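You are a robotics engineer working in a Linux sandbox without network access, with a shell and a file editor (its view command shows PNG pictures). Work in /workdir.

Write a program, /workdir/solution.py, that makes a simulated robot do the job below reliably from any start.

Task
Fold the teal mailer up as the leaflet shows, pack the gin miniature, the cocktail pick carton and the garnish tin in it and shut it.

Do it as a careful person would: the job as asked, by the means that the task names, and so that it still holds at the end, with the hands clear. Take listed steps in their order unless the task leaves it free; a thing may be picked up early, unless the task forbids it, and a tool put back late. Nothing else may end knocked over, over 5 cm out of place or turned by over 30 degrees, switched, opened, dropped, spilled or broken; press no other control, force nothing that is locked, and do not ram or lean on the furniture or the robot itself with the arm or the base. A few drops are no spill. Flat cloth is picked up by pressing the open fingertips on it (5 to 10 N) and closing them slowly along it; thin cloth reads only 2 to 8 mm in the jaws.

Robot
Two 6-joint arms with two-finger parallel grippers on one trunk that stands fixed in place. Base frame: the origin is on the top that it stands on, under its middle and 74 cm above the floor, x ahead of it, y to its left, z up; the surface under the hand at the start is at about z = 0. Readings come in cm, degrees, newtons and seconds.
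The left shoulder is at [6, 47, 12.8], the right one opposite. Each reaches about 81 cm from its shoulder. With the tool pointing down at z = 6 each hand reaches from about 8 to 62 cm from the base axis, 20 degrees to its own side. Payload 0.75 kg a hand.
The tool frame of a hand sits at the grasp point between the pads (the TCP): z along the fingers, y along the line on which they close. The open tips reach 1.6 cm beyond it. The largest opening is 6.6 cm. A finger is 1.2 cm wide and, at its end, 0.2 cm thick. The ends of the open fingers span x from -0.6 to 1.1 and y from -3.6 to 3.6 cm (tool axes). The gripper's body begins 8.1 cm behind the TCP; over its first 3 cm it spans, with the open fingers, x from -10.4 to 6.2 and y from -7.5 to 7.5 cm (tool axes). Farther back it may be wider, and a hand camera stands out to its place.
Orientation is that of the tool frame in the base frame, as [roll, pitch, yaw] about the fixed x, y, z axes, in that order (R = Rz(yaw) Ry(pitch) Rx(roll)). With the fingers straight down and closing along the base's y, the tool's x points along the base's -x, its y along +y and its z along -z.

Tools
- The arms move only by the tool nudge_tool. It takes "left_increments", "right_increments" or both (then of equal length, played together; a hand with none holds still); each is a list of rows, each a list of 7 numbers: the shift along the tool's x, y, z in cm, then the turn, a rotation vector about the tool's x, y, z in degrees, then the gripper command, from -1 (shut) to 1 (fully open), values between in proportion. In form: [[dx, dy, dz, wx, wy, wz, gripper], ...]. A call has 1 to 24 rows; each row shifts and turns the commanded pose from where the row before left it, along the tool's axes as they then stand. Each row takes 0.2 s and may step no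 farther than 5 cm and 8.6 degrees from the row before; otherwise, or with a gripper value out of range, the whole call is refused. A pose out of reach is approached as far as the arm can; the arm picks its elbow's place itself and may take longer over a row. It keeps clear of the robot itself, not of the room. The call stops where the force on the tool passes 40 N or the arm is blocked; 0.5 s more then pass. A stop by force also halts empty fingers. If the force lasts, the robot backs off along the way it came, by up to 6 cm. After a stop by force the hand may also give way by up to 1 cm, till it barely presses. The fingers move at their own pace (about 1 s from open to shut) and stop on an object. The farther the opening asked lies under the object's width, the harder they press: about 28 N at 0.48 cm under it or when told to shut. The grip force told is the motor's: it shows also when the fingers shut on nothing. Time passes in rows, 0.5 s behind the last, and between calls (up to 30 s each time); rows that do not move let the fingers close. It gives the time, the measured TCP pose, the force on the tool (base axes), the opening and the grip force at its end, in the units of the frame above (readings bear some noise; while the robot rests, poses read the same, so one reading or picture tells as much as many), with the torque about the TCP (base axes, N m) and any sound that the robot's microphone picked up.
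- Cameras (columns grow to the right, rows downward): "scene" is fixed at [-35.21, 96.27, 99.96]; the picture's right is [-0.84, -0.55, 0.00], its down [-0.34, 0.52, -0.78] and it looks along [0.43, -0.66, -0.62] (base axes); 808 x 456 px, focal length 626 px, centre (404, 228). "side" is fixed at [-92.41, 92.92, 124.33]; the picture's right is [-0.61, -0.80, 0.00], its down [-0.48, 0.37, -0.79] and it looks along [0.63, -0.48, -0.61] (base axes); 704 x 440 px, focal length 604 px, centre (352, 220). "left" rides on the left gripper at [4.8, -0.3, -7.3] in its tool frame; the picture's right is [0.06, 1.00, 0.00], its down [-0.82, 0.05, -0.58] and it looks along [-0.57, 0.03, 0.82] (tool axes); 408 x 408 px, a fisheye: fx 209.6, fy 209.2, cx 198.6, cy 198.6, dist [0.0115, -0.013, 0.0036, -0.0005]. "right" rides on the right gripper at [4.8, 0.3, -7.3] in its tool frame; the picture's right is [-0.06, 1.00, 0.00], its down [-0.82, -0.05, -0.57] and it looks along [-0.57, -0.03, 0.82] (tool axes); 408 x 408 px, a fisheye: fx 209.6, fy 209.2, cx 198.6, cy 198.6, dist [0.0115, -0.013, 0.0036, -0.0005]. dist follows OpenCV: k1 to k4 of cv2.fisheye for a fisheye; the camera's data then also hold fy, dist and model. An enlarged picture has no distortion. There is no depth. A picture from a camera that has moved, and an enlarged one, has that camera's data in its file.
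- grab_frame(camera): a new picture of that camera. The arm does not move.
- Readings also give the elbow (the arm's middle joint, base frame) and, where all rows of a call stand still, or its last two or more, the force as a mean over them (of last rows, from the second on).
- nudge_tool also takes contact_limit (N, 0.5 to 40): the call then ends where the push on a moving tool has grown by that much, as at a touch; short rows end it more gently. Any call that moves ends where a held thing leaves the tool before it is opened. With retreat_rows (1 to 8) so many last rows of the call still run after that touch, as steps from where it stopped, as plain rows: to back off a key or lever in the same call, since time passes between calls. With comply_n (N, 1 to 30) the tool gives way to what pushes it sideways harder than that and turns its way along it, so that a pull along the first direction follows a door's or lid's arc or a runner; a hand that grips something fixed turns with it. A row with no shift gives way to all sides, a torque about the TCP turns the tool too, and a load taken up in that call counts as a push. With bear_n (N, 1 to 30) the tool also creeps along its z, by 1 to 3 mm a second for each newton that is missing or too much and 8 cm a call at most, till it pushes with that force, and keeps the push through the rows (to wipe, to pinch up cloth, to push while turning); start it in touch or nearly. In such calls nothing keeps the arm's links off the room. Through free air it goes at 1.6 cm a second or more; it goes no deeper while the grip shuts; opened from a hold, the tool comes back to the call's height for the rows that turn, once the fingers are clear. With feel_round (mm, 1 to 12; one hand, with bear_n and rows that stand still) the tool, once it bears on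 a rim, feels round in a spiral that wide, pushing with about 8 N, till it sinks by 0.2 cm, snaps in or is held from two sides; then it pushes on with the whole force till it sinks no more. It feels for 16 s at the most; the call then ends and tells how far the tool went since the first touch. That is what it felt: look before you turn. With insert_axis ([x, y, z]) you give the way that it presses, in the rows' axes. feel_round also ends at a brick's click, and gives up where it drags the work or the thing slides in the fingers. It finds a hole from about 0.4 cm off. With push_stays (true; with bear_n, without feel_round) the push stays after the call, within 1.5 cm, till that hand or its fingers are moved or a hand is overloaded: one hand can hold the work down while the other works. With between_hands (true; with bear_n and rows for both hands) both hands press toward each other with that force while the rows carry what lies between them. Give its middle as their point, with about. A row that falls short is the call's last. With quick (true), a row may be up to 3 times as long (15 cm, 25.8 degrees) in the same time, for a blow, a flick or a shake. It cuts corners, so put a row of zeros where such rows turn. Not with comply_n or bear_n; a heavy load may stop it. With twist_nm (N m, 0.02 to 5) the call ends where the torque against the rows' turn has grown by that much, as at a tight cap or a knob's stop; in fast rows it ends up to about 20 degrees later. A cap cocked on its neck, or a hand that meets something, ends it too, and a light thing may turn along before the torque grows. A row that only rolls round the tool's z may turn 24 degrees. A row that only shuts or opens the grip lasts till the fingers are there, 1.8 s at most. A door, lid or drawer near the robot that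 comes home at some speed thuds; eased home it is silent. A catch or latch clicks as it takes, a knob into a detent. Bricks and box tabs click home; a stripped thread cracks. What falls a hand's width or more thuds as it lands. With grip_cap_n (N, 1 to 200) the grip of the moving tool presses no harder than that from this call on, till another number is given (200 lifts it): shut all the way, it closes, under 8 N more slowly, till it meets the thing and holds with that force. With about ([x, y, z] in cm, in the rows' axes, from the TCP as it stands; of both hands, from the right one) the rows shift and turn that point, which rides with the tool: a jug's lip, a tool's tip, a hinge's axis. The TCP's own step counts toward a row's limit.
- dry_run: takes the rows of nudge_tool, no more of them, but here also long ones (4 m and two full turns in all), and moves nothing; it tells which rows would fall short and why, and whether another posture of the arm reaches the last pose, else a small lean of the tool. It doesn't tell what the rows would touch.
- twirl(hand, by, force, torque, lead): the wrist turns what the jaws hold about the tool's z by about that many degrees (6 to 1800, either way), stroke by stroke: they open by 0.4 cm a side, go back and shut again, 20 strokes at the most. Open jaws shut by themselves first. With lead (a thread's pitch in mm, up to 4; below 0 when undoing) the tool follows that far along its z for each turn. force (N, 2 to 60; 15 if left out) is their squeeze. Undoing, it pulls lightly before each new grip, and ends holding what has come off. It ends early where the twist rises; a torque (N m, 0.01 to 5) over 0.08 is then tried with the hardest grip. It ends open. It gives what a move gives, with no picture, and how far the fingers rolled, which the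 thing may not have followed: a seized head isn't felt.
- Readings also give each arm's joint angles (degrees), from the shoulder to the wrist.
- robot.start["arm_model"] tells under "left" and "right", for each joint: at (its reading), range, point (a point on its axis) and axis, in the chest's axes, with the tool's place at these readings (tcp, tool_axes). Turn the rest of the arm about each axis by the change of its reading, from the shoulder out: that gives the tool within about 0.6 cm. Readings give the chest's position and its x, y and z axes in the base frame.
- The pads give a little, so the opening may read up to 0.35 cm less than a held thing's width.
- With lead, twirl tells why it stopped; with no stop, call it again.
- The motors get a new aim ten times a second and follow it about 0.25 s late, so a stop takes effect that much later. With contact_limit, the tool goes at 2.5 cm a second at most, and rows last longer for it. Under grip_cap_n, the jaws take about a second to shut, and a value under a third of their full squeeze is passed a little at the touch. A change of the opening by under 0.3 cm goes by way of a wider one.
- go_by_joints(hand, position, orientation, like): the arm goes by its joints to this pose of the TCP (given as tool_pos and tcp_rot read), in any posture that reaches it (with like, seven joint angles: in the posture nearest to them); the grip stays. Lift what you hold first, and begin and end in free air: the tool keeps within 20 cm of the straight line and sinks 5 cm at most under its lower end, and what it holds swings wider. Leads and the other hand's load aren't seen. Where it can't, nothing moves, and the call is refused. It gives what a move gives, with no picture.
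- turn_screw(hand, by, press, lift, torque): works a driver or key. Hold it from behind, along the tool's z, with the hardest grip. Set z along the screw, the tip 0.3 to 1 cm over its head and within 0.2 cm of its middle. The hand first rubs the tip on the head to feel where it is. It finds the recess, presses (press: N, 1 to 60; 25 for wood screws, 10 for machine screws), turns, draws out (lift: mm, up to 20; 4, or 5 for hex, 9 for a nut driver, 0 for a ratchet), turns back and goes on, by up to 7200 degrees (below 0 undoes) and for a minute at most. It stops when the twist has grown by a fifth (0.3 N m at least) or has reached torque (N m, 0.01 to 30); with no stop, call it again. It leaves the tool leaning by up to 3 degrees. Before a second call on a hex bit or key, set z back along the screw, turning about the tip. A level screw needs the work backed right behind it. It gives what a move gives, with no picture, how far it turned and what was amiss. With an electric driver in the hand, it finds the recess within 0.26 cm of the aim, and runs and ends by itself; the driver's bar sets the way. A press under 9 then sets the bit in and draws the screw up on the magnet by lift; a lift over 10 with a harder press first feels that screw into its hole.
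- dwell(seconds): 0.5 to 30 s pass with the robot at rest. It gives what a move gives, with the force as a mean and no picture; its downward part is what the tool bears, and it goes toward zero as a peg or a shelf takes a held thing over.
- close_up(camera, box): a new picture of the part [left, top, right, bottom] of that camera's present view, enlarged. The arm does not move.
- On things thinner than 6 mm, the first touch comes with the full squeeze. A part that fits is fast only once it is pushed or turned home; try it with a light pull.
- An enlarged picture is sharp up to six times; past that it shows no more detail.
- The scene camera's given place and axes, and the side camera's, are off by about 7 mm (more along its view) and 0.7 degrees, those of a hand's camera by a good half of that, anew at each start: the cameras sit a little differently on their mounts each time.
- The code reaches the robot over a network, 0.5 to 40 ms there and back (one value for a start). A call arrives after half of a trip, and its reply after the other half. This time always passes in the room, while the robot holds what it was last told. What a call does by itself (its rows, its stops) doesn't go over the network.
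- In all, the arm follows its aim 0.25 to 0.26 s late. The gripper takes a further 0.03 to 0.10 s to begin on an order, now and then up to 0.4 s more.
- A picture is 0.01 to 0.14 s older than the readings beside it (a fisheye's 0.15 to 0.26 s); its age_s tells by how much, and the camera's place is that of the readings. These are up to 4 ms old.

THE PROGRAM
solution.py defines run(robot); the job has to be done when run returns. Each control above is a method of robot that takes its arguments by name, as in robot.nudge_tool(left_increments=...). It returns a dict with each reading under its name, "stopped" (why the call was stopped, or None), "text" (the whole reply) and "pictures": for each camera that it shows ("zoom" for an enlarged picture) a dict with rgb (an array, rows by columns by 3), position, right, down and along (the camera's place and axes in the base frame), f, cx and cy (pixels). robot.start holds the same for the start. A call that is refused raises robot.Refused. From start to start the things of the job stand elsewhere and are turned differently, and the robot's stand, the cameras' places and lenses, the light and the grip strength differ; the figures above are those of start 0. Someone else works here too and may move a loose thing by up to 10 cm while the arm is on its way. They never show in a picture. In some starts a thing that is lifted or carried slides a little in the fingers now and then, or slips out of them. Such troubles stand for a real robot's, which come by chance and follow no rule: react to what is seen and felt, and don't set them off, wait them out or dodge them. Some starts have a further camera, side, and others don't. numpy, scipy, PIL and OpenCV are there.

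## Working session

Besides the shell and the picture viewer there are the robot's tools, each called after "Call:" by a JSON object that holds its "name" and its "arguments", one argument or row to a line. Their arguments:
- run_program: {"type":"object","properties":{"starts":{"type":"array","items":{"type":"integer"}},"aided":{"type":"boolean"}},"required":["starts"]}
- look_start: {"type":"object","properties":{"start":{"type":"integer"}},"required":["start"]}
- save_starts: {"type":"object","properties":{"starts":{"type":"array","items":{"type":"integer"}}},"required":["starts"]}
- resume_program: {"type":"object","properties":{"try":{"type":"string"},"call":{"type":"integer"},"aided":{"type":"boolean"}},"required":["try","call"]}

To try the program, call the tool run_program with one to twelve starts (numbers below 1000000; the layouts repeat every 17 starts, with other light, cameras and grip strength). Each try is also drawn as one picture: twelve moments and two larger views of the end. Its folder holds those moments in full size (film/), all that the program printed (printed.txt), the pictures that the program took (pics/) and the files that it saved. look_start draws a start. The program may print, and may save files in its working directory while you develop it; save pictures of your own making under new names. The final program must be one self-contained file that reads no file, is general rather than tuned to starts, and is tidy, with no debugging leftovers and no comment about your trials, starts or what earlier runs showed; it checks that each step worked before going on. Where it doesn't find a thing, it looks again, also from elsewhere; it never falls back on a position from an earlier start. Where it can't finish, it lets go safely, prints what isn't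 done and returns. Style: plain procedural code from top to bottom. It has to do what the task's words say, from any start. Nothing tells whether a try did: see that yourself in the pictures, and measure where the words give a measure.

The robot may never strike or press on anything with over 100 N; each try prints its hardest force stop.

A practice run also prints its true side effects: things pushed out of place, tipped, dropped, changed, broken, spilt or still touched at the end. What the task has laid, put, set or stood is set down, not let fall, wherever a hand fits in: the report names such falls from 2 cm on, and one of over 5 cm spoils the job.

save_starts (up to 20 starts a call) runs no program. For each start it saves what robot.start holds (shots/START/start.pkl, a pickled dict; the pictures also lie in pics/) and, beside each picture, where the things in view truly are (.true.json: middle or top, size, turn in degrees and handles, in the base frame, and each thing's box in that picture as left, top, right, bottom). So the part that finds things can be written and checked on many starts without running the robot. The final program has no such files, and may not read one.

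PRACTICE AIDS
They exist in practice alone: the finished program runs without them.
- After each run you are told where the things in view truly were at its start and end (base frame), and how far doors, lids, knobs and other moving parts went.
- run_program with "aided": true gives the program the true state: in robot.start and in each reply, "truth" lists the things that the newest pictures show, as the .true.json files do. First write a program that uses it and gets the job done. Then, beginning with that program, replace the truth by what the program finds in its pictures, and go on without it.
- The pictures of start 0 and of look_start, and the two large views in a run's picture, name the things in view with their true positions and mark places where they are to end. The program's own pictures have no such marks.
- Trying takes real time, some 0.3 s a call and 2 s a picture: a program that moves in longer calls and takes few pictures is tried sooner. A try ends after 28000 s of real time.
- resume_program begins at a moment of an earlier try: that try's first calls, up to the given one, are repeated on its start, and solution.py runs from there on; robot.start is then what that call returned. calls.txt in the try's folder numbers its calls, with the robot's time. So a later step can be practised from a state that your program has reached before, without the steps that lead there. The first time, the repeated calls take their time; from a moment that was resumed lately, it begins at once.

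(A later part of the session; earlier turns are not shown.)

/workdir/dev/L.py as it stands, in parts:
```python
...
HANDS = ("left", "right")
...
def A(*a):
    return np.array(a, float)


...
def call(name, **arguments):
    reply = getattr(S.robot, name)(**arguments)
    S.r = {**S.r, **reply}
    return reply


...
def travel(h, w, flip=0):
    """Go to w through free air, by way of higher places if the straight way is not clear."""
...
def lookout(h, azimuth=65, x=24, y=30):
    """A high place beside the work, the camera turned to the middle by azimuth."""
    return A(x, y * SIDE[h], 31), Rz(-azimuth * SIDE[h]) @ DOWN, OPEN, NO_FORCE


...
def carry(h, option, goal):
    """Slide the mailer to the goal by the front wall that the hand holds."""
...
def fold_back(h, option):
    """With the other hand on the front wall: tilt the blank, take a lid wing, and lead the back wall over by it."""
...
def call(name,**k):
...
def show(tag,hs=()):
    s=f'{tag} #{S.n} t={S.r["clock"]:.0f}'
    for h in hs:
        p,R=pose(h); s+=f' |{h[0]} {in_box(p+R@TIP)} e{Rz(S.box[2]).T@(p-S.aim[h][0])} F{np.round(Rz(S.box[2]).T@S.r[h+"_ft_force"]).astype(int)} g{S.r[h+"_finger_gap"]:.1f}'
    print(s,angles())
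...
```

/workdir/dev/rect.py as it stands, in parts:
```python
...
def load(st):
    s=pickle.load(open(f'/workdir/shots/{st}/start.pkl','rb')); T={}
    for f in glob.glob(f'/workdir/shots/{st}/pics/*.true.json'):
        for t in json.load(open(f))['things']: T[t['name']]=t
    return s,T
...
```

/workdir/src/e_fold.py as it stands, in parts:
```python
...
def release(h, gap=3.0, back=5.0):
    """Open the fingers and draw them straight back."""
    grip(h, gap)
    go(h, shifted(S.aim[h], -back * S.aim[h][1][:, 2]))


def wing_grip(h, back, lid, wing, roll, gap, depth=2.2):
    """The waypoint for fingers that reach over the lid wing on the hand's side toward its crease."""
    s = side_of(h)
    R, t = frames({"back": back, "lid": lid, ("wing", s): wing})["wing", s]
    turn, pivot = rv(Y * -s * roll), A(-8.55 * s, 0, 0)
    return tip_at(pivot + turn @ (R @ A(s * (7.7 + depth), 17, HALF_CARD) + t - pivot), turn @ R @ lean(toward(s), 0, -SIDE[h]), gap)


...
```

```bash
cd /workdir; cat src/d_survey.py src/e_fold.py
```

```text
# ---------------------------------------------------------------- finding the blank

GRID = 0.5


def from_above(c, image, centre, half, z=0.0):
    """An image of the camera c laid out on the level z: rows along x, columns along y; zero where it is not seen."""
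    x, y = (centre[i] + np.arange(-half, half + 0.01, GRID) for i in (0, 1))
    P = np.stack(np.broadcast_arrays(x[:, None], y[None, :], z), -1)
    ahead = unit_rows(P - c["at"][0]) @ c["at"][1][:, 2] > 0.35
    return sample(image, project(c, c["at"], P)) * ahead


def blank_pattern(yaw):
    """The flat blank from above: 1 on the card, -1 on a band round it."""
    n = int(31 / GRID)
    card = np.zeros((2 * n + 1, 2 * n + 1), np.uint8)
    for *_, outline in PANELS.values():
        corners = (np.asarray(outline, float) @ Rz(yaw)[:2, :2].T / GRID + n)[:, ::-1]
        cv2.fillPoly(card, [np.round(8 * corners).astype(np.int32)], 1, shift=3)
    return np.float32((2.0 * card - cv2.dilate(card, np.ones((11, 11), np.uint8))) / card.sum())


def match_blank(c, centre, within, yaws):
    """How well, and where, the flat blank's shape fits the picture best."""
    teal = teal_score(c)
    top = from_above(c, np.float32(teal > 14) - np.float32(teal < -12), centre, within + 31).astype(np.float32)
    best = (-9, None)
    for yaw in yaws:
        _, score, _, (j, i) = cv2.minMaxLoc(cv2.matchTemplate(top, blank_pattern(yaw), cv2.TM_CCORR))
        if score > best[0]:
            best = (score, A(centre[0] - within + i * GRID, centre[1] - within + j * GRID, wrap(yaw)))
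    return best


def lookout(h, azimuth=65, x=24, y=30):
    """A high place beside the work, the camera turned to the middle by azimuth."""
    return A(x, y * SIDE[h], 31), Rz(-azimuth * SIDE[h]) @ DOWN, OPEN, NO_FORCE


def find_blank():
    S.box = A(99, 0, 0)
    for where in ((65, 24, 30), (110, 38, 30), (20, 22, 22)):
        play({h: swing_route(h, lookout(h, *where)) for h in HANDS})
        views = [snap(camera) for camera in ("left", "right", "scene")]
        score, S.box = max((match_blank(c, (20, 0), 45, range(0, 360, 5)) for c in views), key=lambda m: m[0])
        if score > 0.7:
            return views
    raise GiveUp("the flat mailer was not found")


def study_blank(c):
    """Find the blank's edges in a picture from a camera whose pose is only roughly known."""
    score, box = match_blank(c, S.box, 8, S.box[2] + np.arange(-14, 15, 2))
    if score < 0.3:
        return False
    turn = Rz(S.box[2] - box[2])
    c["at"] = A(*S.box[:2], 0) + turn @ (c["at"][0] - A(*box[:2], 0)), turn @ c["at"][1]
    aligned = align_camera(c, S.box, 12)
    if aligned:
        c["at"], c["found"] = aligned
    return bool(aligned)


def calibrate_arms():
    """Let each hand look at the blank from several sides, and learn from that where hands and cameras truly are."""
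    views = []
    for h in HANDS:
        p = at_box(0, 2, 13)
        d = unit((p - shoulder(h)) * [1, 1, 0])
        across = np.cross(Z, d)
        for back, tilt, azimuth, roll in ((6, 0, 0, 0), (8, 35, 90, 70), (2, 35, 0, 30), (8, 35, 270, -70), (12, 25, 180, -20)):
            R = rv((across * cos(azimuth) + d * sin(azimuth)) * -tilt) @ tool(-Z, Rz(roll) @ across)
            places = [(p - d * (back + more), R, OPEN, NO_FORCE) for more in range(0, 40, 2)]
            travel(h, choose(h, lambda w: [w], places, enough=12)[0])
            play({h: [S.aim[h]]})
            c = snap(h)
            if study_blank(c):
                views.append(c)
        travel(h, lookout(h))
    if min(sum(c["hand"] == h for c in views) for h in HANDS) < 3:
        raise GiveUp("the hands' cameras do not see the flat mailer well enough")
    return calibrate(views), views


# ---------------------------------------------------------------- holding and shifting the mailer

def side_of(h):
    return 1 if hand_on(1) == h else -1


def pressing(u, v, azimuth, e, s, height=0.0, force=0.0):
    """The waypoint for shut fingers from side s, height above the card at (u, v), pressing with force."""
    return tip_at((u, v, 0.11 + 0.52 * cos(e) + height), astride(toward(s, azimuth), e), force=(0, 0, -force))


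def hold_down(h, u, v, postures, force=15, card=None):
    """Press the card onto the table at (u, v), in the first easy one of the postures (azimuth, lean)."""
    s = side_of(h)
    posture, flip = choose(h, lambda o: [pressing(u, v, *o, s, 4), pressing(u, v, *o, s)], postures, card=card)
    travel(h, pressing(u, v, *posture, s, 4), flip)
    go(h, pressing(u, v, *posture, s, 0.4))
    settle(h, tries=1)
    go(h, pressing(u, v, *posture, s), pressing(u, v, *posture, s, force=0.7 * force), rows=3)
    for _ in range(3):
        missing = force + 4 - S.r[h + "_ft_force"][2]
        if missing > 2:
            go(h, (*S.aim[h][:3], S.aim[h][3] - Z * min(missing, 7)), rows=2)


def let_go(*hands, up=5):
    play({h: line(S.aim[h], shifted(S.aim[h], Z * 0.2), rows=2) + [shifted(S.aim[h], Z * up * k) for k in (0.3, 1)]
          for h in hands})


def slide_mailer(goal, force=7):
    """Press on the flat card with both hands and slide the mailer to the goal."""
    start, turn = S.box, wrap(goal[2] - S.box[2])
    n = int(max(np.linalg.norm((goal - start)[:2]) / 0.8, abs(turn) / 3, 4))
    places = [start + A(*(goal - start)[:2], turn) * i / n for i in range(n + 1)]

    def path(h, option):
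        u, v, azimuth, e = option
        s, out = side_of(h), []
        for i, S.box in enumerate(places):
            out.append(pressing(u * s, v, azimuth + s * turn * (i / n - 0.5), e, s, 0, force))
        S.box = start
        return out

    paths = {}
    for h in HANDS:
        options = [(u, v, a, e) for u, v in ((17, 0), (17, 3), (11.5, 0), (11.5, 3), (6.5, 3))
                   for a in (0, -25, 25, -50, 50) for e in (65, 55, 78)]
        path_h = path(h, choose(h, lambda o: path(h, o)[::max(1, n // 3)], options)[0])
        travel(h, shifted(path_h[0], Z * 4))
        paths[h] = path_h[:1] + [(*b[:3], b[3] + 0.7 * force * unit(b[0] - a[0])) for a, b in zip(path_h, path_h[1:])]
    play({h: line(S.aim[h], shifted(paths[h][0], Z * 0.4)) for h in HANDS})
    play({h: line(S.aim[h], paths[h][0], rows=2) + paths[h] for h in HANDS})
    S.box = places[-1]
    let_go(*HANDS)


# ---------------------------------------------------------------- folding

def swept(*changes):
    """Points on the card in its present shape and in each of the changed ones."""
    return np.concatenate([card_points({**S.angle, **change}) for change in ({},) + changes])


def arc(hinge, d, a, r):
    """The point r from a crease on a panel that lay behind it, looking along d, and is turned up by a."""
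    return A(*hinge, 0.05) - d * r * cos(a) + Z * r * sin(a)


def some(path, n=5):
    return [path[i] for i in np.linspace(0, len(path) - 1, n).astype(int)]


def approach(h, make, options, flips=(0,), look=True):
    """Choose a posture for the path make(option), go to its start and look at the mailer from there."""
    option, flip = choose(h, lambda o: some(make(o)), options, flips)
    travel(h, make(option)[0], flip)
    play({h: [S.aim[h]]})
    if look:
        locate(h)
    return option


def lift_front_edge(h, u):
    """Hook the flat front wall's edge with the lower open finger and bend the wall up far enough to stay off the table."""
    def path(posture):
        R, sx = lean(Y, *posture), posture[1]

        def at(a, r, z=0.0, force=NO_FORCE):
            return tip_at(arc((u, -5.35), Y, a, r) + Z * z, R, OPEN, sx, force)

        return ([at(0, 5.8, 5), at(0, 5.8, 0.45), at(0, 5.8, 0.1), at(0, 5.8, -0.1), at(0, 5.8, -0.1, -4 * Z)]
                + [at(0, 5.8 - 0.5 * k, -0.1, 13 * k * Y - (4 + 7 * k * k) * Z) for k in (0.3, 0.6, 0.8, 1, 1)]
                + [at(a, 5.3, 0, np.interp(a, [20, 50], [13, 6]) * (Y * cos(a / 2) - Z * sin(a / 2)))
                   for a in (6, 13, 21, 30, 39, 47, 52, 52)]
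                + [at(52, 5.3), at(45, 7), at(50, 10)])

    s = side_of(h)
    hold_down(other(h), u - 1.5 * s, 4, [(a, e) for a in (-45, -30, -15) for e in (50, 58)], 17)
    posture = approach(h, path, [(e, sx) for e in (60, 67, 74, 81) for sx in (s, -s)])
    go(h, path(posture)[1])
    settle(h)
    play({h: path(posture)[2:]})


def push_front_over(h):
    """Card springs back by nearly half, so the wall is laid far over the floor and held there for a while."""
    def path(posture):
        R, sx = lean(Y, *posture), posture[1]
        steps = [(45, 10), (20, 7.2), (6, 6.4), (8, 5.2), (14, 4.6)] + [(a, 4.3) for a in np.linspace(22, 162, 17)]
        return [tip_at(arc((5 * s, -5.35), Y, a, r), R, OPEN, sx, -5 * Z * (a > 150)) for a, r in steps]

    s = side_of(h)
    hold_down(other(h), -6 * s, 2.5, [(a, e) for e in (50, 58) for a in (0, -15, 15, -30)],
              card=swept(*[{"front": a} for a in (60, 90, 120, 157)]))
    posture = approach(h, path, [(e, sx) for e in (66, 73, 80) for sx in (-s, s)])
    play({h: path(posture)})
    show('over',HANDS)
    call("dwell", seconds=8)
    play({h: path(posture)[-3:11:-1] + path(posture)[:1]})
    S.angle["front"] = 90


def wall_grip(h, option, gap, roll=0.0):
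    """The waypoint for fingers astride the front wall, the mailer rolled up by roll on the far side."""
    (u, e), s = option, side_of(h)
    turn, pivot = rv(Y * s * roll), A(8.55 * s, 0, 0)
    return tip_at(pivot + turn @ (A(u * s, -5.35, 3.0) - pivot), turn @ astride(toward(s), e), gap)


def take_front_wall(h):
    def path(option):
        return [shifted(wall_grip(h, option, 4), Z * 5), wall_grip(h, option, 4), wall_grip(h, option, 0, 15)]

    option = approach(h, path, [(u, e) for u in (4.5, 3) for e in (62, 70, 55, 78)], look=False)
    go(h, path(option)[1])
    settle(h, tries=1)
    grip(h, 0)
    return option


def carry(h, option, goal):
    """Slide the mailer to the goal by the front wall that the hand holds."""
    start, turn, path = S.box, wrap(goal[2] - S.box[2]), []
    n = int(max(np.linalg.norm((goal - start)[:2]) / 1.5, abs(turn) / 4, 2))
    for k in np.arange(1, n + 1) / n:
        S.box = start + A(*(goal - start)[:2], turn) * k
        path.append(shifted(wall_grip(h, option, 0), Z * 0.3 * (k < 1)))
    play({h: path})


def release(h, gap=3.0, back=5.0):
    """Open the fingers and draw them straight back."""
    grip(h, gap)
    go(h, shifted(S.aim[h], -back * S.aim[h][1][:, 2]))


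def wing_grip(h, back, lid, wing, roll, gap, depth=2.2):
    """The waypoint for fingers that reach over the lid wing on the hand's side toward its crease."""
    s = side_of(h)
    R, t = frames({"back": back, "lid": lid, ("wing", s): wing})["wing", s]
    turn, pivot = rv(Y * -s * roll), A(-8.55 * s, 0, 0)
    return tip_at(pivot + turn @ (R @ A(s * (7.7 + depth), 17, HALF_CARD) + t - pivot), turn @ R @ lean(toward(s), 0, -SIDE[h]), gap)


def fold_back(h, option):
    """With the other hand on the front wall: tilt the blank, take a lid wing, and lead the back wall over by it."""
    s, g = side_of(h), other(h)
    play({g: [wall_grip(g, option, 0, roll) for roll in (3, 6, 9, 12, 15)]})
    call('grab_frame',camera='scene'); show('tilted',HANDS)
    travel(h, wing_grip(h, 0, 0, 15, 15, 5, 7.5), 1)
    settle(h)
    call('grab_frame',camera=h)
    go(h, wing_grip(h, 0, 0, 15, 15, 5), step=1.5)
    settle(h, tries=1)
    grip(h, 0)
    call('grab_frame',camera=h); show('gripped',HANDS)
    steps = np.linspace(0, 1, 8)
    play({g: [wall_grip(g, option, 0, 15 * (1 - k)) for k in steps],
          h: [wing_grip(h, 28 * k, 0, 15 + 5 * k, 15 * (1 - k), 0) for k in steps]})
    release(g)
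    show('level',HANDS)
    keys = np.array([(28, 0, 20), (60, -5, 12), (90, -15, 0), (120, -45, 0), (160, -80, 0)])
    poses = [[np.interp(b, keys[:, 0], k) for k in keys.T] for b in np.linspace(28, 160, 23)]
    hold_down(g, -6.5 * s, -2, [(a, e) for e in (50, 58) for a in (0, 15, -15)],
              card=swept(*[{"back": b, "lid": lid} for b, lid, _ in poses[::3]]))
    path = [wing_grip(h, *angles, 0, 0) for angles in poses]
    for i in range(0,23,8):
        play({h: path[i:i+8]}); show('lift',HANDS)
    call("dwell", seconds=8)
    call('grab_frame',camera='scene')
    play({h: [wing_grip(h, *angles, 0, 0) for angles in np.linspace(poses[-1], (98, -42, 0), 12)]})
    S.angle.update(back=92, lid=-42)
    release(h)
    show('released',HANDS)
```

```bash
cd /workdir; cat src/dbg.py dev/mk.py dev/mock.py dev/e17.py dev/off.py; cat dev/mock_extra.py
```

```text
# ---------------- dev helpers
import pickle, time
np.set_printoptions(precision=2, suppress=True, linewidth=200)
SHORT={'front wall':'F','back wall':'B','lid':'L','tuck flap':'T'}
for _a in('left','right'):
    for _b,_c in(('front ear','fe'),('back ear','be'),('outer wall','o'),('wall top','t'),('inner wall','i'),('lid wing','w')): SHORT[_a+' '+_b]=_a[0]+_c
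_call=call
STATES={}; SEEN=set()
def state(): return pickle.dumps({k:v for k,v in vars(S).items() if not k.startswith('__') and k not in('robot','r','views')})
LOG=[]
def call(name,**k):
    if getattr(S,'n',0): LOG.append((S.n,{h:(ik(h,*S.sent[h],read_joints(h)),read_joints(h),A(*S.r[h+'_ft_force'],*S.r[h+'_moment'])) for h in HANDS}))
    STATES[getattr(S,'n',0)]=state()
    r=_call(name,**k); S.n=getattr(S,'n',0)+1
    if r.get('stopped'): print('  STOP',S.n,r['stopped'][:200])
    x=[l for l in r.get('text','').split('\n') if l.strip() and not l.startswith(('clock','left_','right_','chest ','left joints','right joints')) and l!=r.get('stopped')]
    if x and name not in('grab_frame','close_up') and not (len(x)==1 and x[0] in SEEN): print('  ',S.n,' / '.join(x)[:420])
    SEEN.update(l for l in x if 'sound' not in l)
    return r
def truth(): return {t['name'].replace('teal mailer ',''):t for t in S.r.get('truth',[]) or []}
def tbox():
    t=truth()['teal mailer']; return A(*t['centre'][:2],t['yaw'])
def angles(all=False):
    T=truth()
    s=' '.join(f'{SHORT[n]}={T[n]["now"]:.0f}' for n in SHORT if n in T and (all or abs(T[n]['now'])>0.6))
    m=T.get('teal mailer')
    return s+(f' M{m["centre"]}y{m["yaw"]:.0f}t{m["tilt"]}' if m else '')
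def show(tag,hs=()):
    s=f'{tag} #{S.n} t={S.r["clock"]:.0f}'
    for h in hs:
        p,R=pose(h); s+=f' |{h[0]} {in_box(p+R@TIP)} e{Rz(S.box[2]).T@(p-S.aim[h][0])} F{np.round(Rz(S.box[2]).T@S.r[h+"_ft_force"]).astype(int)} g{S.r[h+"_finger_gap"]:.1f}'
    print(s,angles())
def zoom(cam,P,half):
    c=S.lens[cam]; x,y=project(c,camera_pose(c),P); s=c['f']*half/np.linalg.norm(P-c['position'])
    hh,w=c['shape'][:2]
    return call('close_up',camera=cam,box=[max(0,int(x-s)),max(0,int(y-s)),min(w,int(x+s)),min(hh,int(y+s))])
def dump():
    STATES[S.n]=state(); pickle.dump(STATES,open('states.pkl','wb')); pickle.dump(LOG,open('log.pkl','wb'))
def dev_begin(robot):
    begin(robot); S.n=0
    S.lens={k:{**{a:b for a,b in c.items() if a!='rgb'},'shape':c['rgb'].shape} for k,c in robot.start['pictures'].items()}
def dev_resume(robot,blob):
    import base64,zlib
    for k,v in pickle.loads(zlib.decompress(base64.b64decode(blob))).items(): setattr(S,k,v)
    S.robot=robot; S.r=dict(robot.start)
def run(robot):
    try:
        if BLOB: dev_resume(robot,BLOB)
        else: dev_begin(robot)
        main()
    except Exception:
        import traceback; print(traceback.format_exc()[-900:])
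    dump()
def tipshow(tag,h,finger=0):
    p,R=pose(h); M=Rz(S.box[2]).T; a=S.aim[h]
    print(tag,f'#{S.n}',in_box(p+R@(TIP+Y*finger*S.r[h+"_finger_gap"]/2)),'e',M@(p-a[0]),'F',np.round(M@S.r[h+"_ft_force"]).astype(int),angles().split(' M')[0])
#!/usr/bin/env python3
import sys,glob,pickle,base64,zlib,py_compile
src=''.join(open(f).read() for f in sorted(glob.glob('/workdir/src/?_*.py')))+open('/workdir/src/dbg.py').read()
open('/workdir/dev/L.py','w').write(src)
blob=None
if len(sys.argv)>2:
    St=pickle.load(open(f'/workdir/runs/{sys.argv[2]}/states.pkl','rb')); n=int(sys.argv[3]) if len(sys.argv)>3 else max(St)
    blob=base64.b64encode(zlib.compress(St[n])).decode(); print('resume at',n)
open('/workdir/solution.py','w').write(src+f'BLOB={blob!r}\n'+open(sys.argv[1]).read())
py_compile.compile('/workdir/solution.py',doraise=True)
#!/usr/bin/env python3
"""kinematic-only check of solution.py: reach, joint limits, row limits"""
import sys,pickle,json,glob,runpy,os,numpy as np
from scipy.spatial.transform import Rotation as Rot
G=runpy.run_path('/workdir/solution.py'); G=G['run'].__globals__
st=int(sys.argv[1]); s=pickle.load(open(f'/workdir/shots/{st}/start.pkl','rb'))
T={}
for f in glob.glob(f'/workdir/shots/{st}/pics/*.true.json'):
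    for t in json.load(open(f))['things']: T[t['name']]=t
s['truth']=list(T.values())
class Mock:
    class Refused(Exception): pass
    def __init__(m):
        m.start=s; m.t=0; m.n=0; m.p={}; m.q={}; m.g={h:1 for h in G['HANDS']}; m.worst={}
        sent=None
        if G.get('BLOB'):
            import base64,zlib; d=pickle.loads(zlib.decompress(base64.b64decode(G['BLOB']))); sent=d['sent']; m.n=d['n']
        for h in G['HANDS']:
            m.p[h]=sent[h] if sent else (np.array(s[h+'_tool_pos']),Rot.from_euler('xyz',s[h+'_tcp_rot'],degrees=True).as_matrix()); m.q[h]=G['ik'](h,*m.p[h])
        m.start={**s,**m.reply(),'pictures':s['pictures']}
    def reply(m):
        r={'stopped':None,'text':'','clock':m.t,'truth':s['truth'],'pictures':{}}
        for h in m.p:
            q=m.q[h];k=-G['SIDE'][h]
            r.update({h+'_tool_pos':list(m.p[h][0]),h+'_tcp_rot':list(Rot.from_matrix(m.p[h][1]).as_euler('xyz',degrees=True)),h+'_joint angles':[k*q[0],q[1],0,q[2],k*q[3],q[4],k*q[5]],h+'_ft_force':[0,0,0],h+'_moment':[0,0,0],h+'_finger_gap':3.3*(m.g[h]+1),h+'_grasp_force':0})
        return r
    def nudge_tool(m,**k):
        m.n+=1; n=0; bad={}
        for h in m.p:
            rows=k.get(h+'_increments') or []; n=max(n,len(rows)); assert len(rows)<=24
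            for r in rows:
                assert np.linalg.norm(r[:3])<=5 and np.linalg.norm(r[3:6])<=8.6 and abs(r[6])<=1,r
                p,R=m.p[h]; m.p[h]=(p+R@r[:3],R@G['rv'](np.array(r[3:6]))); q=G['ik'](h,*m.p[h],m.q[h]); m.g[h]=r[6]
                if q is None: bad[h]='REACH'; continue
                if G['margin'](q)<3 or abs(q[4])<10 or np.abs(q-m.q[h]).max()>25: bad[h]=('LIMIT/SING',q.round())
                m.q[h]=q
        if bad: print('   !!',m.n,bad)
        m.t+=.5+.2*n; return m.reply()
    def go_by_joints(m,hand,position,orientation,like):
        m.n+=1; m.t+=3; h=hand; k=-G['SIDE'][h]; m.p[h]=(np.array(position),Rot.from_euler('xyz',orientation,degrees=True).as_matrix())
        m.q[h]=G['ik'](h,*m.p[h],np.array([k*like[0],like[1],like[3],k*like[4],like[5],k*like[6]]))
        if G['margin'](m.q[h])<3: print('   !! jump',m.n,m.q[h].round())
        return m.reply()
    def dwell(m,seconds): m.n+=1; m.t+=seconds; return m.reply()
    def grab_frame(m,camera): m.n+=1; r=m.reply(); r['pictures']={camera:s['pictures'][camera]}; return r
    def close_up(m,camera,box): m.n+=1; return {'stopped':None,'text':'','pictures':{'zoom':s['pictures']['scene']}}
G['calibrate']=lambda v:0; G['align_camera']=lambda *a,**k:None; G['MOCK']=True; G['study_blank']=lambda c:True
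G['match_blank']=lambda *a:(1,np.array([*T['teal mailer']['centre'][:2],T['teal mailer']['yaw']],float))
G['fit_mailer']=lambda v,box,angle,**k:(box,angle,99)
if os.path.exists('/workdir/dev/mock_extra.py'): exec(open('/workdir/dev/mock_extra.py').read())
if len(sys.argv)<3: G['show']=lambda *a,**k:None
os.makedirs('/tmp/mock',exist_ok=True); os.chdir('/tmp/mock'); m=Mock(); G['run'](m); print('mock ok t=',round(m.t),'calls',m.n)
def main():
    let_go('left')
    slide_mailer(A(29.3,-3,90)); travel('right',(at_box(-6,0,17),Rz(65)@DOWN,OPEN,NO_FORCE)); locate('right',first=24,shift=3); print(S.box,tbox())
    travel('right',lookout('right'))
    lift_front_edge('right',-3); show('edge',HANDS); S.angle['front']=22
    let_go('left'); travel('right',lookout('right'))
    push_front_over('right'); show('front',HANDS); locate('right'); print(S.angle)
    let_go('left'); travel('right',lookout('right'))
    o=take_front_wall('left'); show('taken',HANDS)
    carry('left',o,A(24,0,90)); call('grab_frame',camera='scene'); show('carried',HANDS)
    fold_back('right',o)
    call('grab_frame',camera='scene'); show('end')
from rect import *
def setup(box,st=11):
    s,T=load(st)
    class R: start=s
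    dev_begin(R); S.box=A(*box)
    for h in HANDS: put(h,lookout(h,65,24,45))
def put(h,w,flip=0):
    q=ik(h,*w[:2],flip=flip); m=-SIDE[h]
    S.r[h+'_tool_pos']=w[0]; S.r[h+'_tcp_rot']=Rotation.from_matrix(w[1]).as_euler('xyz',degrees=True); S.r[h+'_joint angles']=[m*q[0],q[1],0,q[2],m*q[3],q[4],m*q[5]]
    S.aim[h]=w; S.sent[h]=w[:2]
def qs(h,path,flip=0):
    for w in path:
        q=ik(h,*w[:2],flip=flip); print('  ',None if q is None else (q.round().astype(int).tolist(),float(round(room(h,q,w[2],card_points()),1))))cat: dev/mock_extra.py: No such file or directory
```

```bash
cd /workdir; python3 - <<'E'
import re
s=open('src/e_fold.py').read()
a=s.index("    release(g)\n    show('level',HANDS)")
b=s.index("    path = [wing_grip(h, *angles, 0, 0) for angles in poses]")
s=s[:a]+"""    show('level',HANDS)
    keys = np.array([(28, 0, 20), (60, -5, 12), (90, -20, 0), (120, -50, 0), (160, -88, 0)])
    poses = [[np.interp(b, keys[:, 0], k) for k in keys.T] for b in np.linspace(28, 160, 23)]
"""+s[b:]
s=s.replace("A(u * s, -5.35, 3.0)","A(u * s, -5.35, 2.5)")
open('src/e_fold.py','w').write(s)
E
python3 dev/mk.py dev/e17.py 026_start6 48 && python3 dev/mock.py 6
```

```text
resume at 48
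[29.3 -3.  90. ] [ 23.4   2.9 109. ]
{'front': 90}
mock ok t= 126 calls 122
```

Call:
{"name": "resume_program", "arguments": {
  "try": "026_start6",
  "call": 48,
  "aided": true
}}

```text
start 6: the program ran to its end; ended at 200 s after 67 calls; force stops 0; side effects: kit box front is still touched; picture: runs/029_start6/film.png
truly, at the start (base frame, cm): teal mailer middle [23.4, 2.9, 0.1], turned 109.0 degrees; gin miniature middle [10.7, -24.0, 1.0], turned 2.0 degrees; teal mailer inside top [23.0, 2.7, 0.2], turned 109.0 degrees; cocktail pick carton middle [4.9, 20.5, 0.9], turned -161.0 degrees; garnish tin middle [26.8, 31.4, 0.9], turned -58.0 degrees; teal mailer left outer wall middle [27.0, -7.8, 0.1], turned to -0.0 degrees (shut 90.0, open 0.0); teal mailer left front ear middle [34.2, -4.7, 0.1], turned to -0.0 degrees (shut 90.0, open 0.0); teal mailer front wall middle [30.9, 5.4, 0.1], turned to 0.0 degrees (shut 90.0, open 0.0); teal mailer left wall top middle [27.9, -10.6, 0.1], turned to 0.0 degrees (shut 90.0, open 0.0); teal mailer left inner wall middle [28.8, -13.4, 0.1], turned to 0.0 degrees (shut 90.0, open 0.0); teal mailer left back ear middle [19.3, -9.8, 0.1], turned to 0.0 degrees (shut 90.0, open 0.0); teal mailer back wall middle [15.7, 0.3, 0.1], turned to -0.0 degrees (shut 90.0, open 0.0); teal mailer right front ear middle [27.4, 15.5, 0.1], turned to -0.0 degrees (shut 90.0, open 0.0); teal mailer right outer wall middle [19.7, 13.6, 0.1], turned to -0.0 degrees (shut 90.0, open 0.0); teal mailer left lid wing middle [11.2, -11.6, 0.1], turned to 0.0 degrees (shut 90.0, open 0.0); teal mailer lid middle [8.2, -2.3, 0.1], turned to -0.0 degrees (shut 90.0, open 0.0)
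truly, at the end (base frame, cm): teal mailer middle [25.3, -0.2, 1.5], turned 89.0 degrees; gin miniature middle [10.7, -24.0, 1.0], turned 2.0 degrees; teal mailer inside top [24.9, -0.2, 1.6], turned 89.0 degrees; cocktail pick carton middle [4.9, 20.5, 0.9], turned -161.0 degrees; garnish tin middle [26.8, 31.4, 0.9], turned -58.0 degrees; teal mailer front wall middle [30.6, 0.1, 4.0], turned to 92.3 degrees (shut 90.0, open 0.0); teal mailer right front ear middle [32.3, 10.0, 2.5], turned to -43.3 degrees (shut 90.0, open 0.0); teal mailer right outer wall middle [25.5, 11.0, 0.2], turned to 7.8 degrees (shut 90.0, open 0.0); teal mailer left back ear middle [17.3, -10.6, 3.2], turned to 0.2 degrees (shut 90.0, open 0.0); teal mailer right wall top middle [25.5, 13.9, 0.2], turned to 0.9 degrees (shut 90.0, open 0.0); teal mailer left inner wall middle [25.0, -17.2, 3.5], turned to -1.6 degrees (shut 90.0, open 0.0); teal mailer left lid wing middle [9.0, -9.2, 4.1], turned to 27.3 degrees (shut 90.0, open 0.0); teal mailer left wall top middle [25.1, -14.3, 3.3], turned to -1.6 degrees (shut 90.0, open 0.0); teal mailer left outer wall middle [25.1, -11.4, 3.0], turned to -2.0 degrees (shut 90.0, open 0.0); teal mailer right inner wall middle [25.6, 16.8, 0.3], turned to 0.9 degrees (shut 90.0, open 0.0); teal mailer back wall middle [17.2, -0.1, 1.7], turned to -0.1 degrees (shut 90.0, open 0.0)
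truly, parts that move: teal mailer left outer wall turns from 90 (shut) to 0 (open) degrees: -0 at the start, -8 to 0.3 on the way, -2 at the end; teal mailer left front ear turns from 90 (shut) to 0 (open) degrees: -0 at the start, -76.1 to -0 on the way, -41.7 at the end; teal mailer front wall turns from 90 (shut) to 0 (open) degrees: 0 at the start, 0 to 162.8 on the way, 92.3 at the end; teal mailer left wall top turns from 90 (shut) to 0 (open) degrees: 0 at the start, -1.6 to 0 on the way, -1.6 at the end; teal mailer left inner wall turns from 90 (shut) to 0 (open) degrees: 0 at the start, -3.4 to 0.1 on the way, -1.6 at the end; teal mailer left back ear turns from 90 (shut) to 0 (open) degrees: 0 at the start, 0 to 0.2 on the way, 0.2 at the end; teal mailer back wall turns from 90 (shut) to 0 (open) degrees: -0 at the start, -1 to 1.8 on the way, -0.1 at the end; teal mailer right front ear turns from 90 (shut) to 0 (open) degrees: -0 at the start, -76.1 to -0 on the way, -43.3 at the end
 F=22 M[29.0, -2.8, 0.1]y89t0
over #81 t=139 |l [6.   2.42 0.62] e[-0.05 -0.    0.17] F[ 3  2 18] g0.0 |r [-4.97  1.32  3.44] e[ 0.01 -0.41  0.73] F[ 1 -3 20] g6.5 F=148 lfe=-17 rfe=-17 M[28.9, -2.9, 0.1]y89t0
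front #83 t=150 |l [5.99 2.41 0.62] e[-0.06 -0.01  0.17] F[ 3  2 20] g0.0 |r [-4.83 -9.33  8.31] e[ 0.16  0.07 -0.16] F[-8 11 -2] g6.6 F=96 lfe=-42 rfe=-42 M[28.9, -2.9, 0.1]y89t0
{'front': np.float64(92.01374358600819)}
taken #92 t=163 |l [ 4.35 -5.31  2.53] e[-0.15  0.04  0.03] F[-2  0  0] g0.1 |r [-27.46   5.19  29.57] e[-0.14  0.19  0.17] F[-2  2 -3] g6.6 F=90 lfe=-42 rfe=-42 M[29.9, -2.8, 0.1]y88t0
carried #94 t=164 |l [ 4.39 -5.5   2.76] e[-0.11 -0.15  0.26] F[-7 -5 -2] g0.1 |r [-30.44   0.31  29.59] e[-0.13  0.18  0.19] F[-3  2 -2] g6.6 F=89 lfe=-42 rfe=-42 M[24.8, 0.3, 0.3]y89t1
tilted #96 t=166 |l [ 5.25 -5.17  3.65] e[-0.04  0.18  0.18] F[-7 -5 -2] g0.1 |r [-30.43   0.31  29.6 ] e[-0.12  0.18  0.2 ] F[-2  2 -4] g6.6 F=91 B=-1 lfe=-42 rfe=-44 rbe=8 ro=9 rt=2 ri=1 M[24.5, 0.9, 2.2]y89t12
gripped #105 t=178 |l [ 5.37 -5.16  3.74] e[0.1  0.19 0.28] F[-4 -3 -3] g0.1 |r [-9.16 17.02  5.32] e[-0.13  0.02 -0.07] F[ 5 -1  0] g0.1 F=92 B=-1 L=-3 T=-3 lfe=-42 lw=20 rfe=-42 ro=8 rt=2 ri=2 M[24.5, 1.0, 2.3]y89t12
level #106 t=180 |l [ 4.39 -5.74  2.86] e[-0.08 -0.38  0.35] F[8 2 4] g0.1 |r [-10.29  16.02   4.72] e[-0.49  0.72 -1.42] F[ 8  5 -4] g0.5 F=92 B=2 L=4 T=-12 lfe=-42 lw=26 rfe=-40 ro=6 rt=1 ri=1 M[25.1, 0.0, 1.1]y90t6
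  STOP 107 stopped in row 8 (right hand): the held thing left the tool; the commanded pose is now the measured one
lift #107 t=182 |l [ 4.13 -5.94  3.03] e[-0.34 -0.57  0.52] F[-1 -1  3] g0.1 |r [-9.74 10.62  9.96] e[0. 0. 0.] F[-2 -1  0] g0.0 F=93 lfe=-42 lw=27 rfe=-43 ro=8 rt=1 ri=1 M[25.3, -0.2, 1.5]y89t9
lift #108 t=184 |l [ 4.13 -5.95  3.04] e[-0.34 -0.58  0.53] F[-2  0  2] g0.1 |r [-9.83  5.15 10.52] e[ 0.07  0.18 -0.19] F[-2  4  4] g0.0 F=93 lfe=-42 lw=27 rfe=-43 ro=8 rt=1 ri=1 M[25.3, -0.2, 1.5]y89t9
lift #109 t=186 |l [ 4.13 -5.96  3.05] e[-0.34 -0.59  0.54] F[-1  0  2] g0.1 |r [-9.82  2.31  7.78] e[ 0.09  0.09 -0.09] F[-1  4  5] g0.0 F=93 lfe=-42 lo=-8 li=-3 lw=27 rfe=-43 ro=8 rt=1 ri=1 M[25.3, -0.2, 1.5]y89t9
released #114 t=200 |l [ 4.15 -5.98  3.04] e[-0.32 -0.61  0.53] F[-1 -1  1] g0.1 |r [-14.85   8.02  10.66] e[ 0.05 -0.09  0.05] F[ 4 -2 -7] g3.0 F=92 lfe=-42 lo=-2 li=-2 lw=27 rfe=-43 ro=8 rt=1 ri=1 M[25.3, -0.2, 1.5]y89t8
end #115 t=200 F=92 lfe=-42 lo=-2 li=-2 lw=27 rfe=-43 ro=8 rt=1 ri=1 M[25.3, -0.2, 1.5]y89t8
```

```bash
cd /workdir; head -c 2500 runs/029_start6/printed.txt; ls runs/029_start6/pics | tail -22
```

```text
[28.58 -2.69 90.08] [29.  -2.9 89. ]
edge #69 t=112 |l [-1.57  4.1   0.59] e[ 0.03 -0.02  0.14] F[-6 -1 21] g0.0 |r [-3.07 -8.57  9.  ] e[-0.07  0.17 -0.  ] F[-10  11  -2] g6.6 F=22 M[29.0, -2.8, 0.1]y89t0
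over #81 t=139 |l [6.   2.42 0.62] e[-0.05 -0.    0.17] F[ 3  2 18] g0.0 |r [-4.97  1.32  3.44] e[ 0.01 -0.41  0.73] F[ 1 -3 20] g6.5 F=148 lfe=-17 rfe=-17 M[28.9, -2.9, 0.1]y89t0
front #83 t=150 |l [5.99 2.41 0.62] e[-0.06 -0.01  0.17] F[ 3  2 20] g0.0 |r [-4.83 -9.33  8.31] e[ 0.16  0.07 -0.16] F[-8 11 -2] g6.6 F=96 lfe=-42 rfe=-42 M[28.9, -2.9, 0.1]y89t0
{'front': np.float64(92.01374358600819)}
taken #92 t=163 |l [ 4.35 -5.31  2.53] e[-0.15  0.04  0.03] F[-2  0  0] g0.1 |r [-27.46   5.19  29.57] e[-0.14  0.19  0.17] F[-2  2 -3] g6.6 F=90 lfe=-42 rfe=-42 M[29.9, -2.8, 0.1]y88t0
carried #94 t=164 |l [ 4.39 -5.5   2.76] e[-0.11 -0.15  0.26] F[-7 -5 -2] g0.1 |r [-30.44   0.31  29.59] e[-0.13  0.18  0.19] F[-3  2 -2] g6.6 F=89 lfe=-42 rfe=-42 M[24.8, 0.3, 0.3]y89t1
tilted #96 t=166 |l [ 5.25 -5.17  3.65] e[-0.04  0.18  0.18] F[-7 -5 -2] g0.1 |r [-30.43   0.31  29.6 ] e[-0.12  0.18  0.2 ] F[-2  2 -4] g6.6 F=91 B=-1 lfe=-42 rfe=-44 rbe=8 ro=9 rt=2 ri=1 M[24.5, 0.9, 2.2]y89t12
gripped #105 t=178 |l [ 5.37 -5.16  3.74] e[0.1  0.19 0.28] F[-4 -3 -3] g0.1 |r [-9.16 17.02  5.32] e[-0.13  0.02 -0.07] F[ 5 -1  0] g0.1 F=92 B=-1 L=-3 T=-3 lfe=-42 lw=20 rfe=-42 ro=8 rt=2 ri=2 M[24.5, 1.0, 2.3]y89t12
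level #106 t=180 |l [ 4.39 -5.74  2.86] e[-0.08 -0.38  0.35] F[8 2 4] g0.1 |r [-10.29  16.02   4.72] e[-0.49  0.72 -1.42] F[ 8  5 -4] g0.5 F=92 B=2 L=4 T=-12 lfe=-42 lw=26 rfe=-40 ro=6 rt=1 ri=1 M[25.1, 0.0, 1.1]y90t6
  STOP 107 stopped in row 8 (right hand): the held thing left the tool; the commanded pose is now the measured one
lift #107 t=182 |l [ 4.13 -5.94  3.03] e[-0.34 -0.57  0.52] F[-1 -1  3] g0.1 |r [-9.74 10.62  9.96] e[0. 0. 0.] F[-2 -1  0] g0.0 F=93 lfe=-42 lw=27 rfe=-43 ro=8 rt=1 ri=1 M[25.3, -0.2, 1.5]y89t9
lift #108 t=184 |l [ 4.13 -5.95  3.04] e[-0.34 -0.58  0.53] F[-2  0  2] g0.1 |r [-9.83  5.15 10.52] e[ 0.07  0.18 -0.19] F[-2  4  4] g0.0 F=93 lfe=-42 lw=27 rfe=-43 ro=8 rt=1 ri=1 M[25.3, -0.2, 1.5]y89t9
lift #109 t=186 |l [ 4.13 -5.96  3.05] e[-0.34 -0.59  0.54] F[-1  0  2] g0.1 |r [-9.82  2.31  7.78] e[ 0.09  0.09 -0.09] F[-1  4  5] g0.0 F=93 lfe=-42 lo=-8 li=-3 lw=27 rfe=-43 ro=8 rt=1 ri=1 M[25.3, -0.2, 1.5]y89t9
released #114 t=200 |l [ 4.15 -5.98  3.04] e[-0.32 -0.61  0.53] F[-1 -1  1] g0.1 |r [-14.85   8.02  10.66] e[ 0.05 -0.09  0.05] F[ 4 -2 -7] 070_right.json
070_right.png
083_right.json
083_right.png
101_right.json
101_right.png
106_right.json
106_right.png
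117_scene.json
117_scene.png
119_scene.json
119_scene.png
124_right.json
124_right.png
129_right.json
129_right.png
136_scene.json
136_scene.png
140_scene.json
140_scene.png
```

View /workdir/runs/029_start6/film.png

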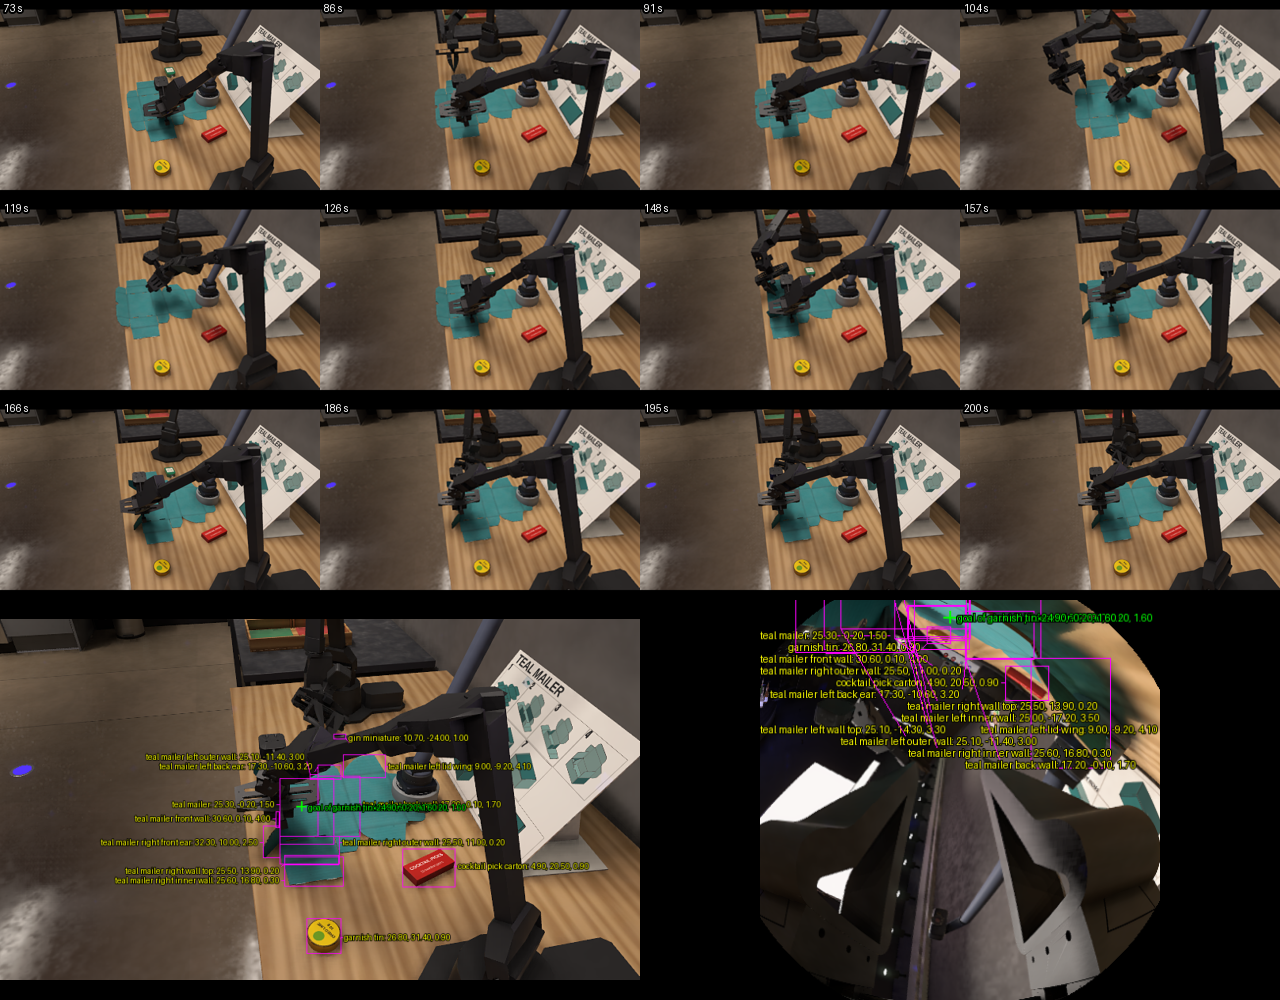

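```bash
cd /workdir; cat > dev/e18.py <<'E'
def main():
    o=(4.5,62)
    carry('left',o,A(32,0,90)); show('carried',HANDS)
    fold_back('right',o)
    travel('right',lookout('right')); 
    carry('left',o,A(25,0,90))
    call('grab_frame',camera='scene'); call('grab_frame',camera='right'); show('end')
E
python3 dev/mk.py dev/e18.py 029_start6 92 && python3 dev/mock.py 6; python3 - <<'E'
import pickle
St=pickle.load(open('/workdir/runs/029_start6/states.pkl','rb'))
d=pickle.loads(St[92]); print(d['box'],d['aim']['left'][1].round(2))
E
```

```text
resume at 92
mock ok t= 41 calls 120
[24.  0. 90.] [[ 0.01  1.   -0.01]
 [ 0.88 -0.02 -0.47]
 [-0.47 -0.   -0.88]]
```

Call:
{"name": "resume_program", "arguments": {
  "try": "029_start6",
  "call": 92,
  "aided": true
}}

```text
start 6: the program ran to its end; ended at 208 s after 27 calls; force stops 0; side effects: kit box front is still touched; picture: runs/030_start6/film.png
truly, at the start (base frame, cm): teal mailer middle [23.4, 2.9, 0.1], turned 109.0 degrees; gin miniature middle [10.7, -24.0, 1.0], turned 2.0 degrees; teal mailer inside top [23.0, 2.7, 0.2], turned 109.0 degrees; cocktail pick carton middle [4.9, 20.5, 0.9], turned -161.0 degrees; garnish tin middle [26.8, 31.4, 0.9], turned -58.0 degrees; teal mailer left outer wall middle [27.0, -7.8, 0.1], turned to -0.0 degrees (shut 90.0, open 0.0); teal mailer left front ear middle [34.2, -4.7, 0.1], turned to -0.0 degrees (shut 90.0, open 0.0); teal mailer front wall middle [30.9, 5.4, 0.1], turned to 0.0 degrees (shut 90.0, open 0.0); teal mailer left wall top middle [27.9, -10.6, 0.1], turned to 0.0 degrees (shut 90.0, open 0.0); teal mailer left inner wall middle [28.8, -13.4, 0.1], turned to 0.0 degrees (shut 90.0, open 0.0); teal mailer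 left back ear middle [19.3, -9.8, 0.1], turned to 0.0 degrees (shut 90.0, open 0.0); teal mailer back wall middle [15.7, 0.3, 0.1], turned to -0.0 degrees (shut 90.0, open 0.0); teal mailer right front ear middle [27.4, 15.5, 0.1], turned to -0.0 degrees (shut 90.0, open 0.0); teal mailer right outer wall middle [19.7, 13.6, 0.1], turned to -0.0 degrees (shut 90.0, open 0.0); teal mailer left lid wing middle [11.2, -11.6, 0.1], turned to 0.0 degrees (shut 90.0, open 0.0); teal mailer lid middle [8.2, -2.3, 0.1], turned to -0.0 degrees (shut 90.0, open 0.0)
truly, at the end (base frame, cm): teal mailer middle [25.6, 0.5, 0.1], turned 89.0 degrees; gin miniature middle [10.7, -24.0, 1.0], turned 2.0 degrees; teal mailer inside top [25.2, 0.5, 0.2], turned 89.0 degrees; cocktail pick carton middle [4.9, 20.5, 0.9], turned -161.0 degrees; garnish tin middle [26.8, 31.4, 0.9], turned -58.0 degrees; teal mailer front wall middle [31.0, 0.4, 2.8], turned to 90.2 degrees (shut 90.0, open 0.0); teal mailer right front ear middle [32.7, 10.5, 2.7], turned to -41.7 degrees (shut 90.0, open 0.0); teal mailer right outer wall middle [25.8, 11.8, 0.1], turned to -0.0 degrees (shut 90.0, open 0.0); teal mailer right wall top middle [25.8, 14.7, 0.1], turned to 1.1 degrees (shut 90.0, open 0.0); teal mailer back wall middle [19.7, 0.6, 2.7], turned to 76.6 degrees (shut 90.0, open 0.0); teal mailer right back ear middle [19.3, 11.2, 2.5], turned to -14.9 degrees (shut 90.0, open 0.0); teal mailer right inner wall middle [25.9, 17.6, 0.2], turned to 0.3 degrees (shut 90.0, open 0.0); teal mailer left front ear middle [32.4, -9.7, 2.6], turned to -41.7 degrees (shut 90.0, open 0.0); teal mailer left outer wall middle [25.5, -10.8, 0.1], turned to 0.3 degrees (shut 90.0, open 0.0); teal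 mailer lid middle [14.4, 0.6, 7.8], turned to -48.8 degrees (shut 90.0, open 0.0); teal mailer right lid wing middle [14.4, 10.4, 7.9], turned to 1.1 degrees (shut 90.0, open 0.0)
truly, parts that move: teal mailer left outer wall turns from 90 (shut) to 0 (open) degrees: -0 at the start, -0 to 0.5 on the way, 0.3 at the end; teal mailer left front ear turns from 90 (shut) to 0 (open) degrees: -0 at the start, -76.1 to -0 on the way, -41.7 at the end; teal mailer front wall turns from 90 (shut) to 0 (open) degrees: 0 at the start, 0 to 162.8 on the way, 90.2 at the end; teal mailer left wall top turns from 90 (shut) to 0 (open) degrees: 0 at the start, -0.1 to 0 on the way, -0.1 at the end; teal mailer left inner wall turns from 90 (shut) to 0 (open) degrees: 0 at the start, 0 to 0.1 on the way, 0.1 at the end; teal mailer left back ear turns from 90 (shut) to 0 (open) degrees: 0 at the start, -32.1 to 0.4 on the way, -14.9 at the end; teal mailer back wall turns from 90 (shut) to 0 (open) degrees: -0 at the start, -1.2 to 153.9 on the way, 76.6 at the end; teal mailer right front ear turns from 90 (shut) to 0 (open) degrees: -0 at the start, -76.1 to -0 on the way, -41.7 at the end
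carried #93 t=165 |l [ 4.52 -5.21  2.64] e[0.02 0.13 0.14] F[6 6 1] g0.1 |r [-30.43   8.34  29.62] e[-0.12  0.21  0.22] F[-2  1 -2] g6.6 F=90 lfe=-42 rfe=-42 M[32.5, 0.5, 0.2]y89t0
tilted #95 t=166 |l [ 5.18 -5.39  3.58] e[-0.1  -0.04  0.11] F[-5 -7 -2] g0.1 |r [-30.42   8.34  29.63] e[-0.11  0.21  0.23] F[-2  1 -3] g6.6 F=94 B=-1 lfe=-42 rfe=-42 rbe=8 ro=15 M[32.7, 0.8, 2.6]y89t15
gripped #104 t=178 |l [ 5.24 -5.39  3.74] e[-0.04 -0.03  0.27] F[-4 -3 -2] g0.1 |r [-9.02 17.08  5.48] e[0.01 0.08 0.1 ] F[ 4 -2  0] g0.1 F=90 B=-1 L=1 lfe=-42 lw=14 rfe=-42 ro=14 rt=1 M[32.8, 0.7, 2.4]y90t15
level #105 t=180 |l [ 4.51 -5.62  2.43] e[ 0.02 -0.27 -0.07] F[7 5 2] g0.1 |r [-9.79 15.43  6.08] e[-0.02  0.14 -0.12] F[-5  4  4] g0.1 F=96 B=8 L=14 lw=20 rfe=-42 rbe=1 ro=1 rt=1 M[33.0, 0.4, 0.5]y90t6
lift #106 t=182 |l [ 4.79 -6.02  2.35] e[ 0.29 -0.66 -0.15] F[8 2 3] g0.1 |r [-9.86 10.82 10.5 ] e[ 0.03  0.72 -0.22] F[-1  4  6] g0.1 F=98 B=33 L=22 lw=9 rfe=-42 rbe=1 ro=1 rt=1 M[33.5, 0.6, 0.5]y91t6
lift #107 t=184 |l [ 4.74 -6.12  2.52] e[ 0.24 -0.76  0.02] F[6 0 4] g0.1 |r [-9.74  4.63 11.34] e[ 0.16 -0.32  0.59] F[-2  5 10] g0.1 F=91 B=108 L=-37 lw=-2 rfe=-42 rbe=1 ro=1 rt=1 M[33.6, 0.5, 0.1]y91t0
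lift #108 t=186 |l [ 4.5  -5.77  2.52] e[-0.   -0.42  0.02] F[4 1 3] g0.1 |r [-9.87  2.01  9.04] e[ 0.02 -0.19  1.12] F[-8  9 18] g0.1 F=91 B=148 L=-77 lbe=-8 lw=-2 rfe=-42 rbe=-8 rw=1 M[33.2, 0.3, 0.1]y91t0
released #113 t=200 |l [ 4.23 -5.48  2.51] e[-0.27 -0.13  0.  ] F[2 1 3] g0.1 |r [-14.93   8.1   10.23] e[-0.03  0.01 -0.36] F[ 3 -3 -6] g3.0 F=91 B=83 lfe=-42 lbe=-15 lw=3 rfe=-42 rbe=-15 rt=1 M[32.8, 0.1, 0.2]y89t1
end #119 t=208 F=90 B=77 L=-49 lfe=-42 rfe=-42 rbe=-15 rt=1 rw=1 M[25.6, 0.5, 0.1]y89t0
```

```bash
cd /workdir; ls runs/030_start6/pics; cat runs/030_start6/calls.txt | tail -30 | cut -c1-110
```

```text
120_scene.json
120_scene.png
125_right.json
125_right.png
130_right.json
130_right.png
137_scene.json
137_scene.png
146_scene.json
146_scene.png
147_right.json
147_right.png
90 161.3 s nudge_tool
91 162.1 s nudge_tool
92 163.0 s nudge_tool
93 164.7 s nudge_tool
94 166.2 s nudge_tool
95 166.2 s grab_frame
96 168.1 s nudge_tool
97 171.9 s go_by_joints
98 173.5 s nudge_tool
99 174.2 s nudge_tool
100 174.2 s grab_frame
101 175.5 s nudge_tool
102 176.5 s nudge_tool
103 177.9 s nudge_tool
104 177.9 s grab_frame
105 180.2 s nudge_tool
106 182.4 s nudge_tool
107 184.5 s nudge_tool
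108 186.4 s nudge_tool
109 194.9 s dwell
110 194.9 s grab_frame
111 197.9 s nudge_tool
112 198.8 s nudge_tool
113 199.7 s nudge_tool
114 201.1 s nudge_tool
115 205.7 s go_by_joints
116 206.8 s nudge_tool
117 208.1 s nudge_tool
118 208.1 s grab_frame
119 208.2 s grab_frame
```

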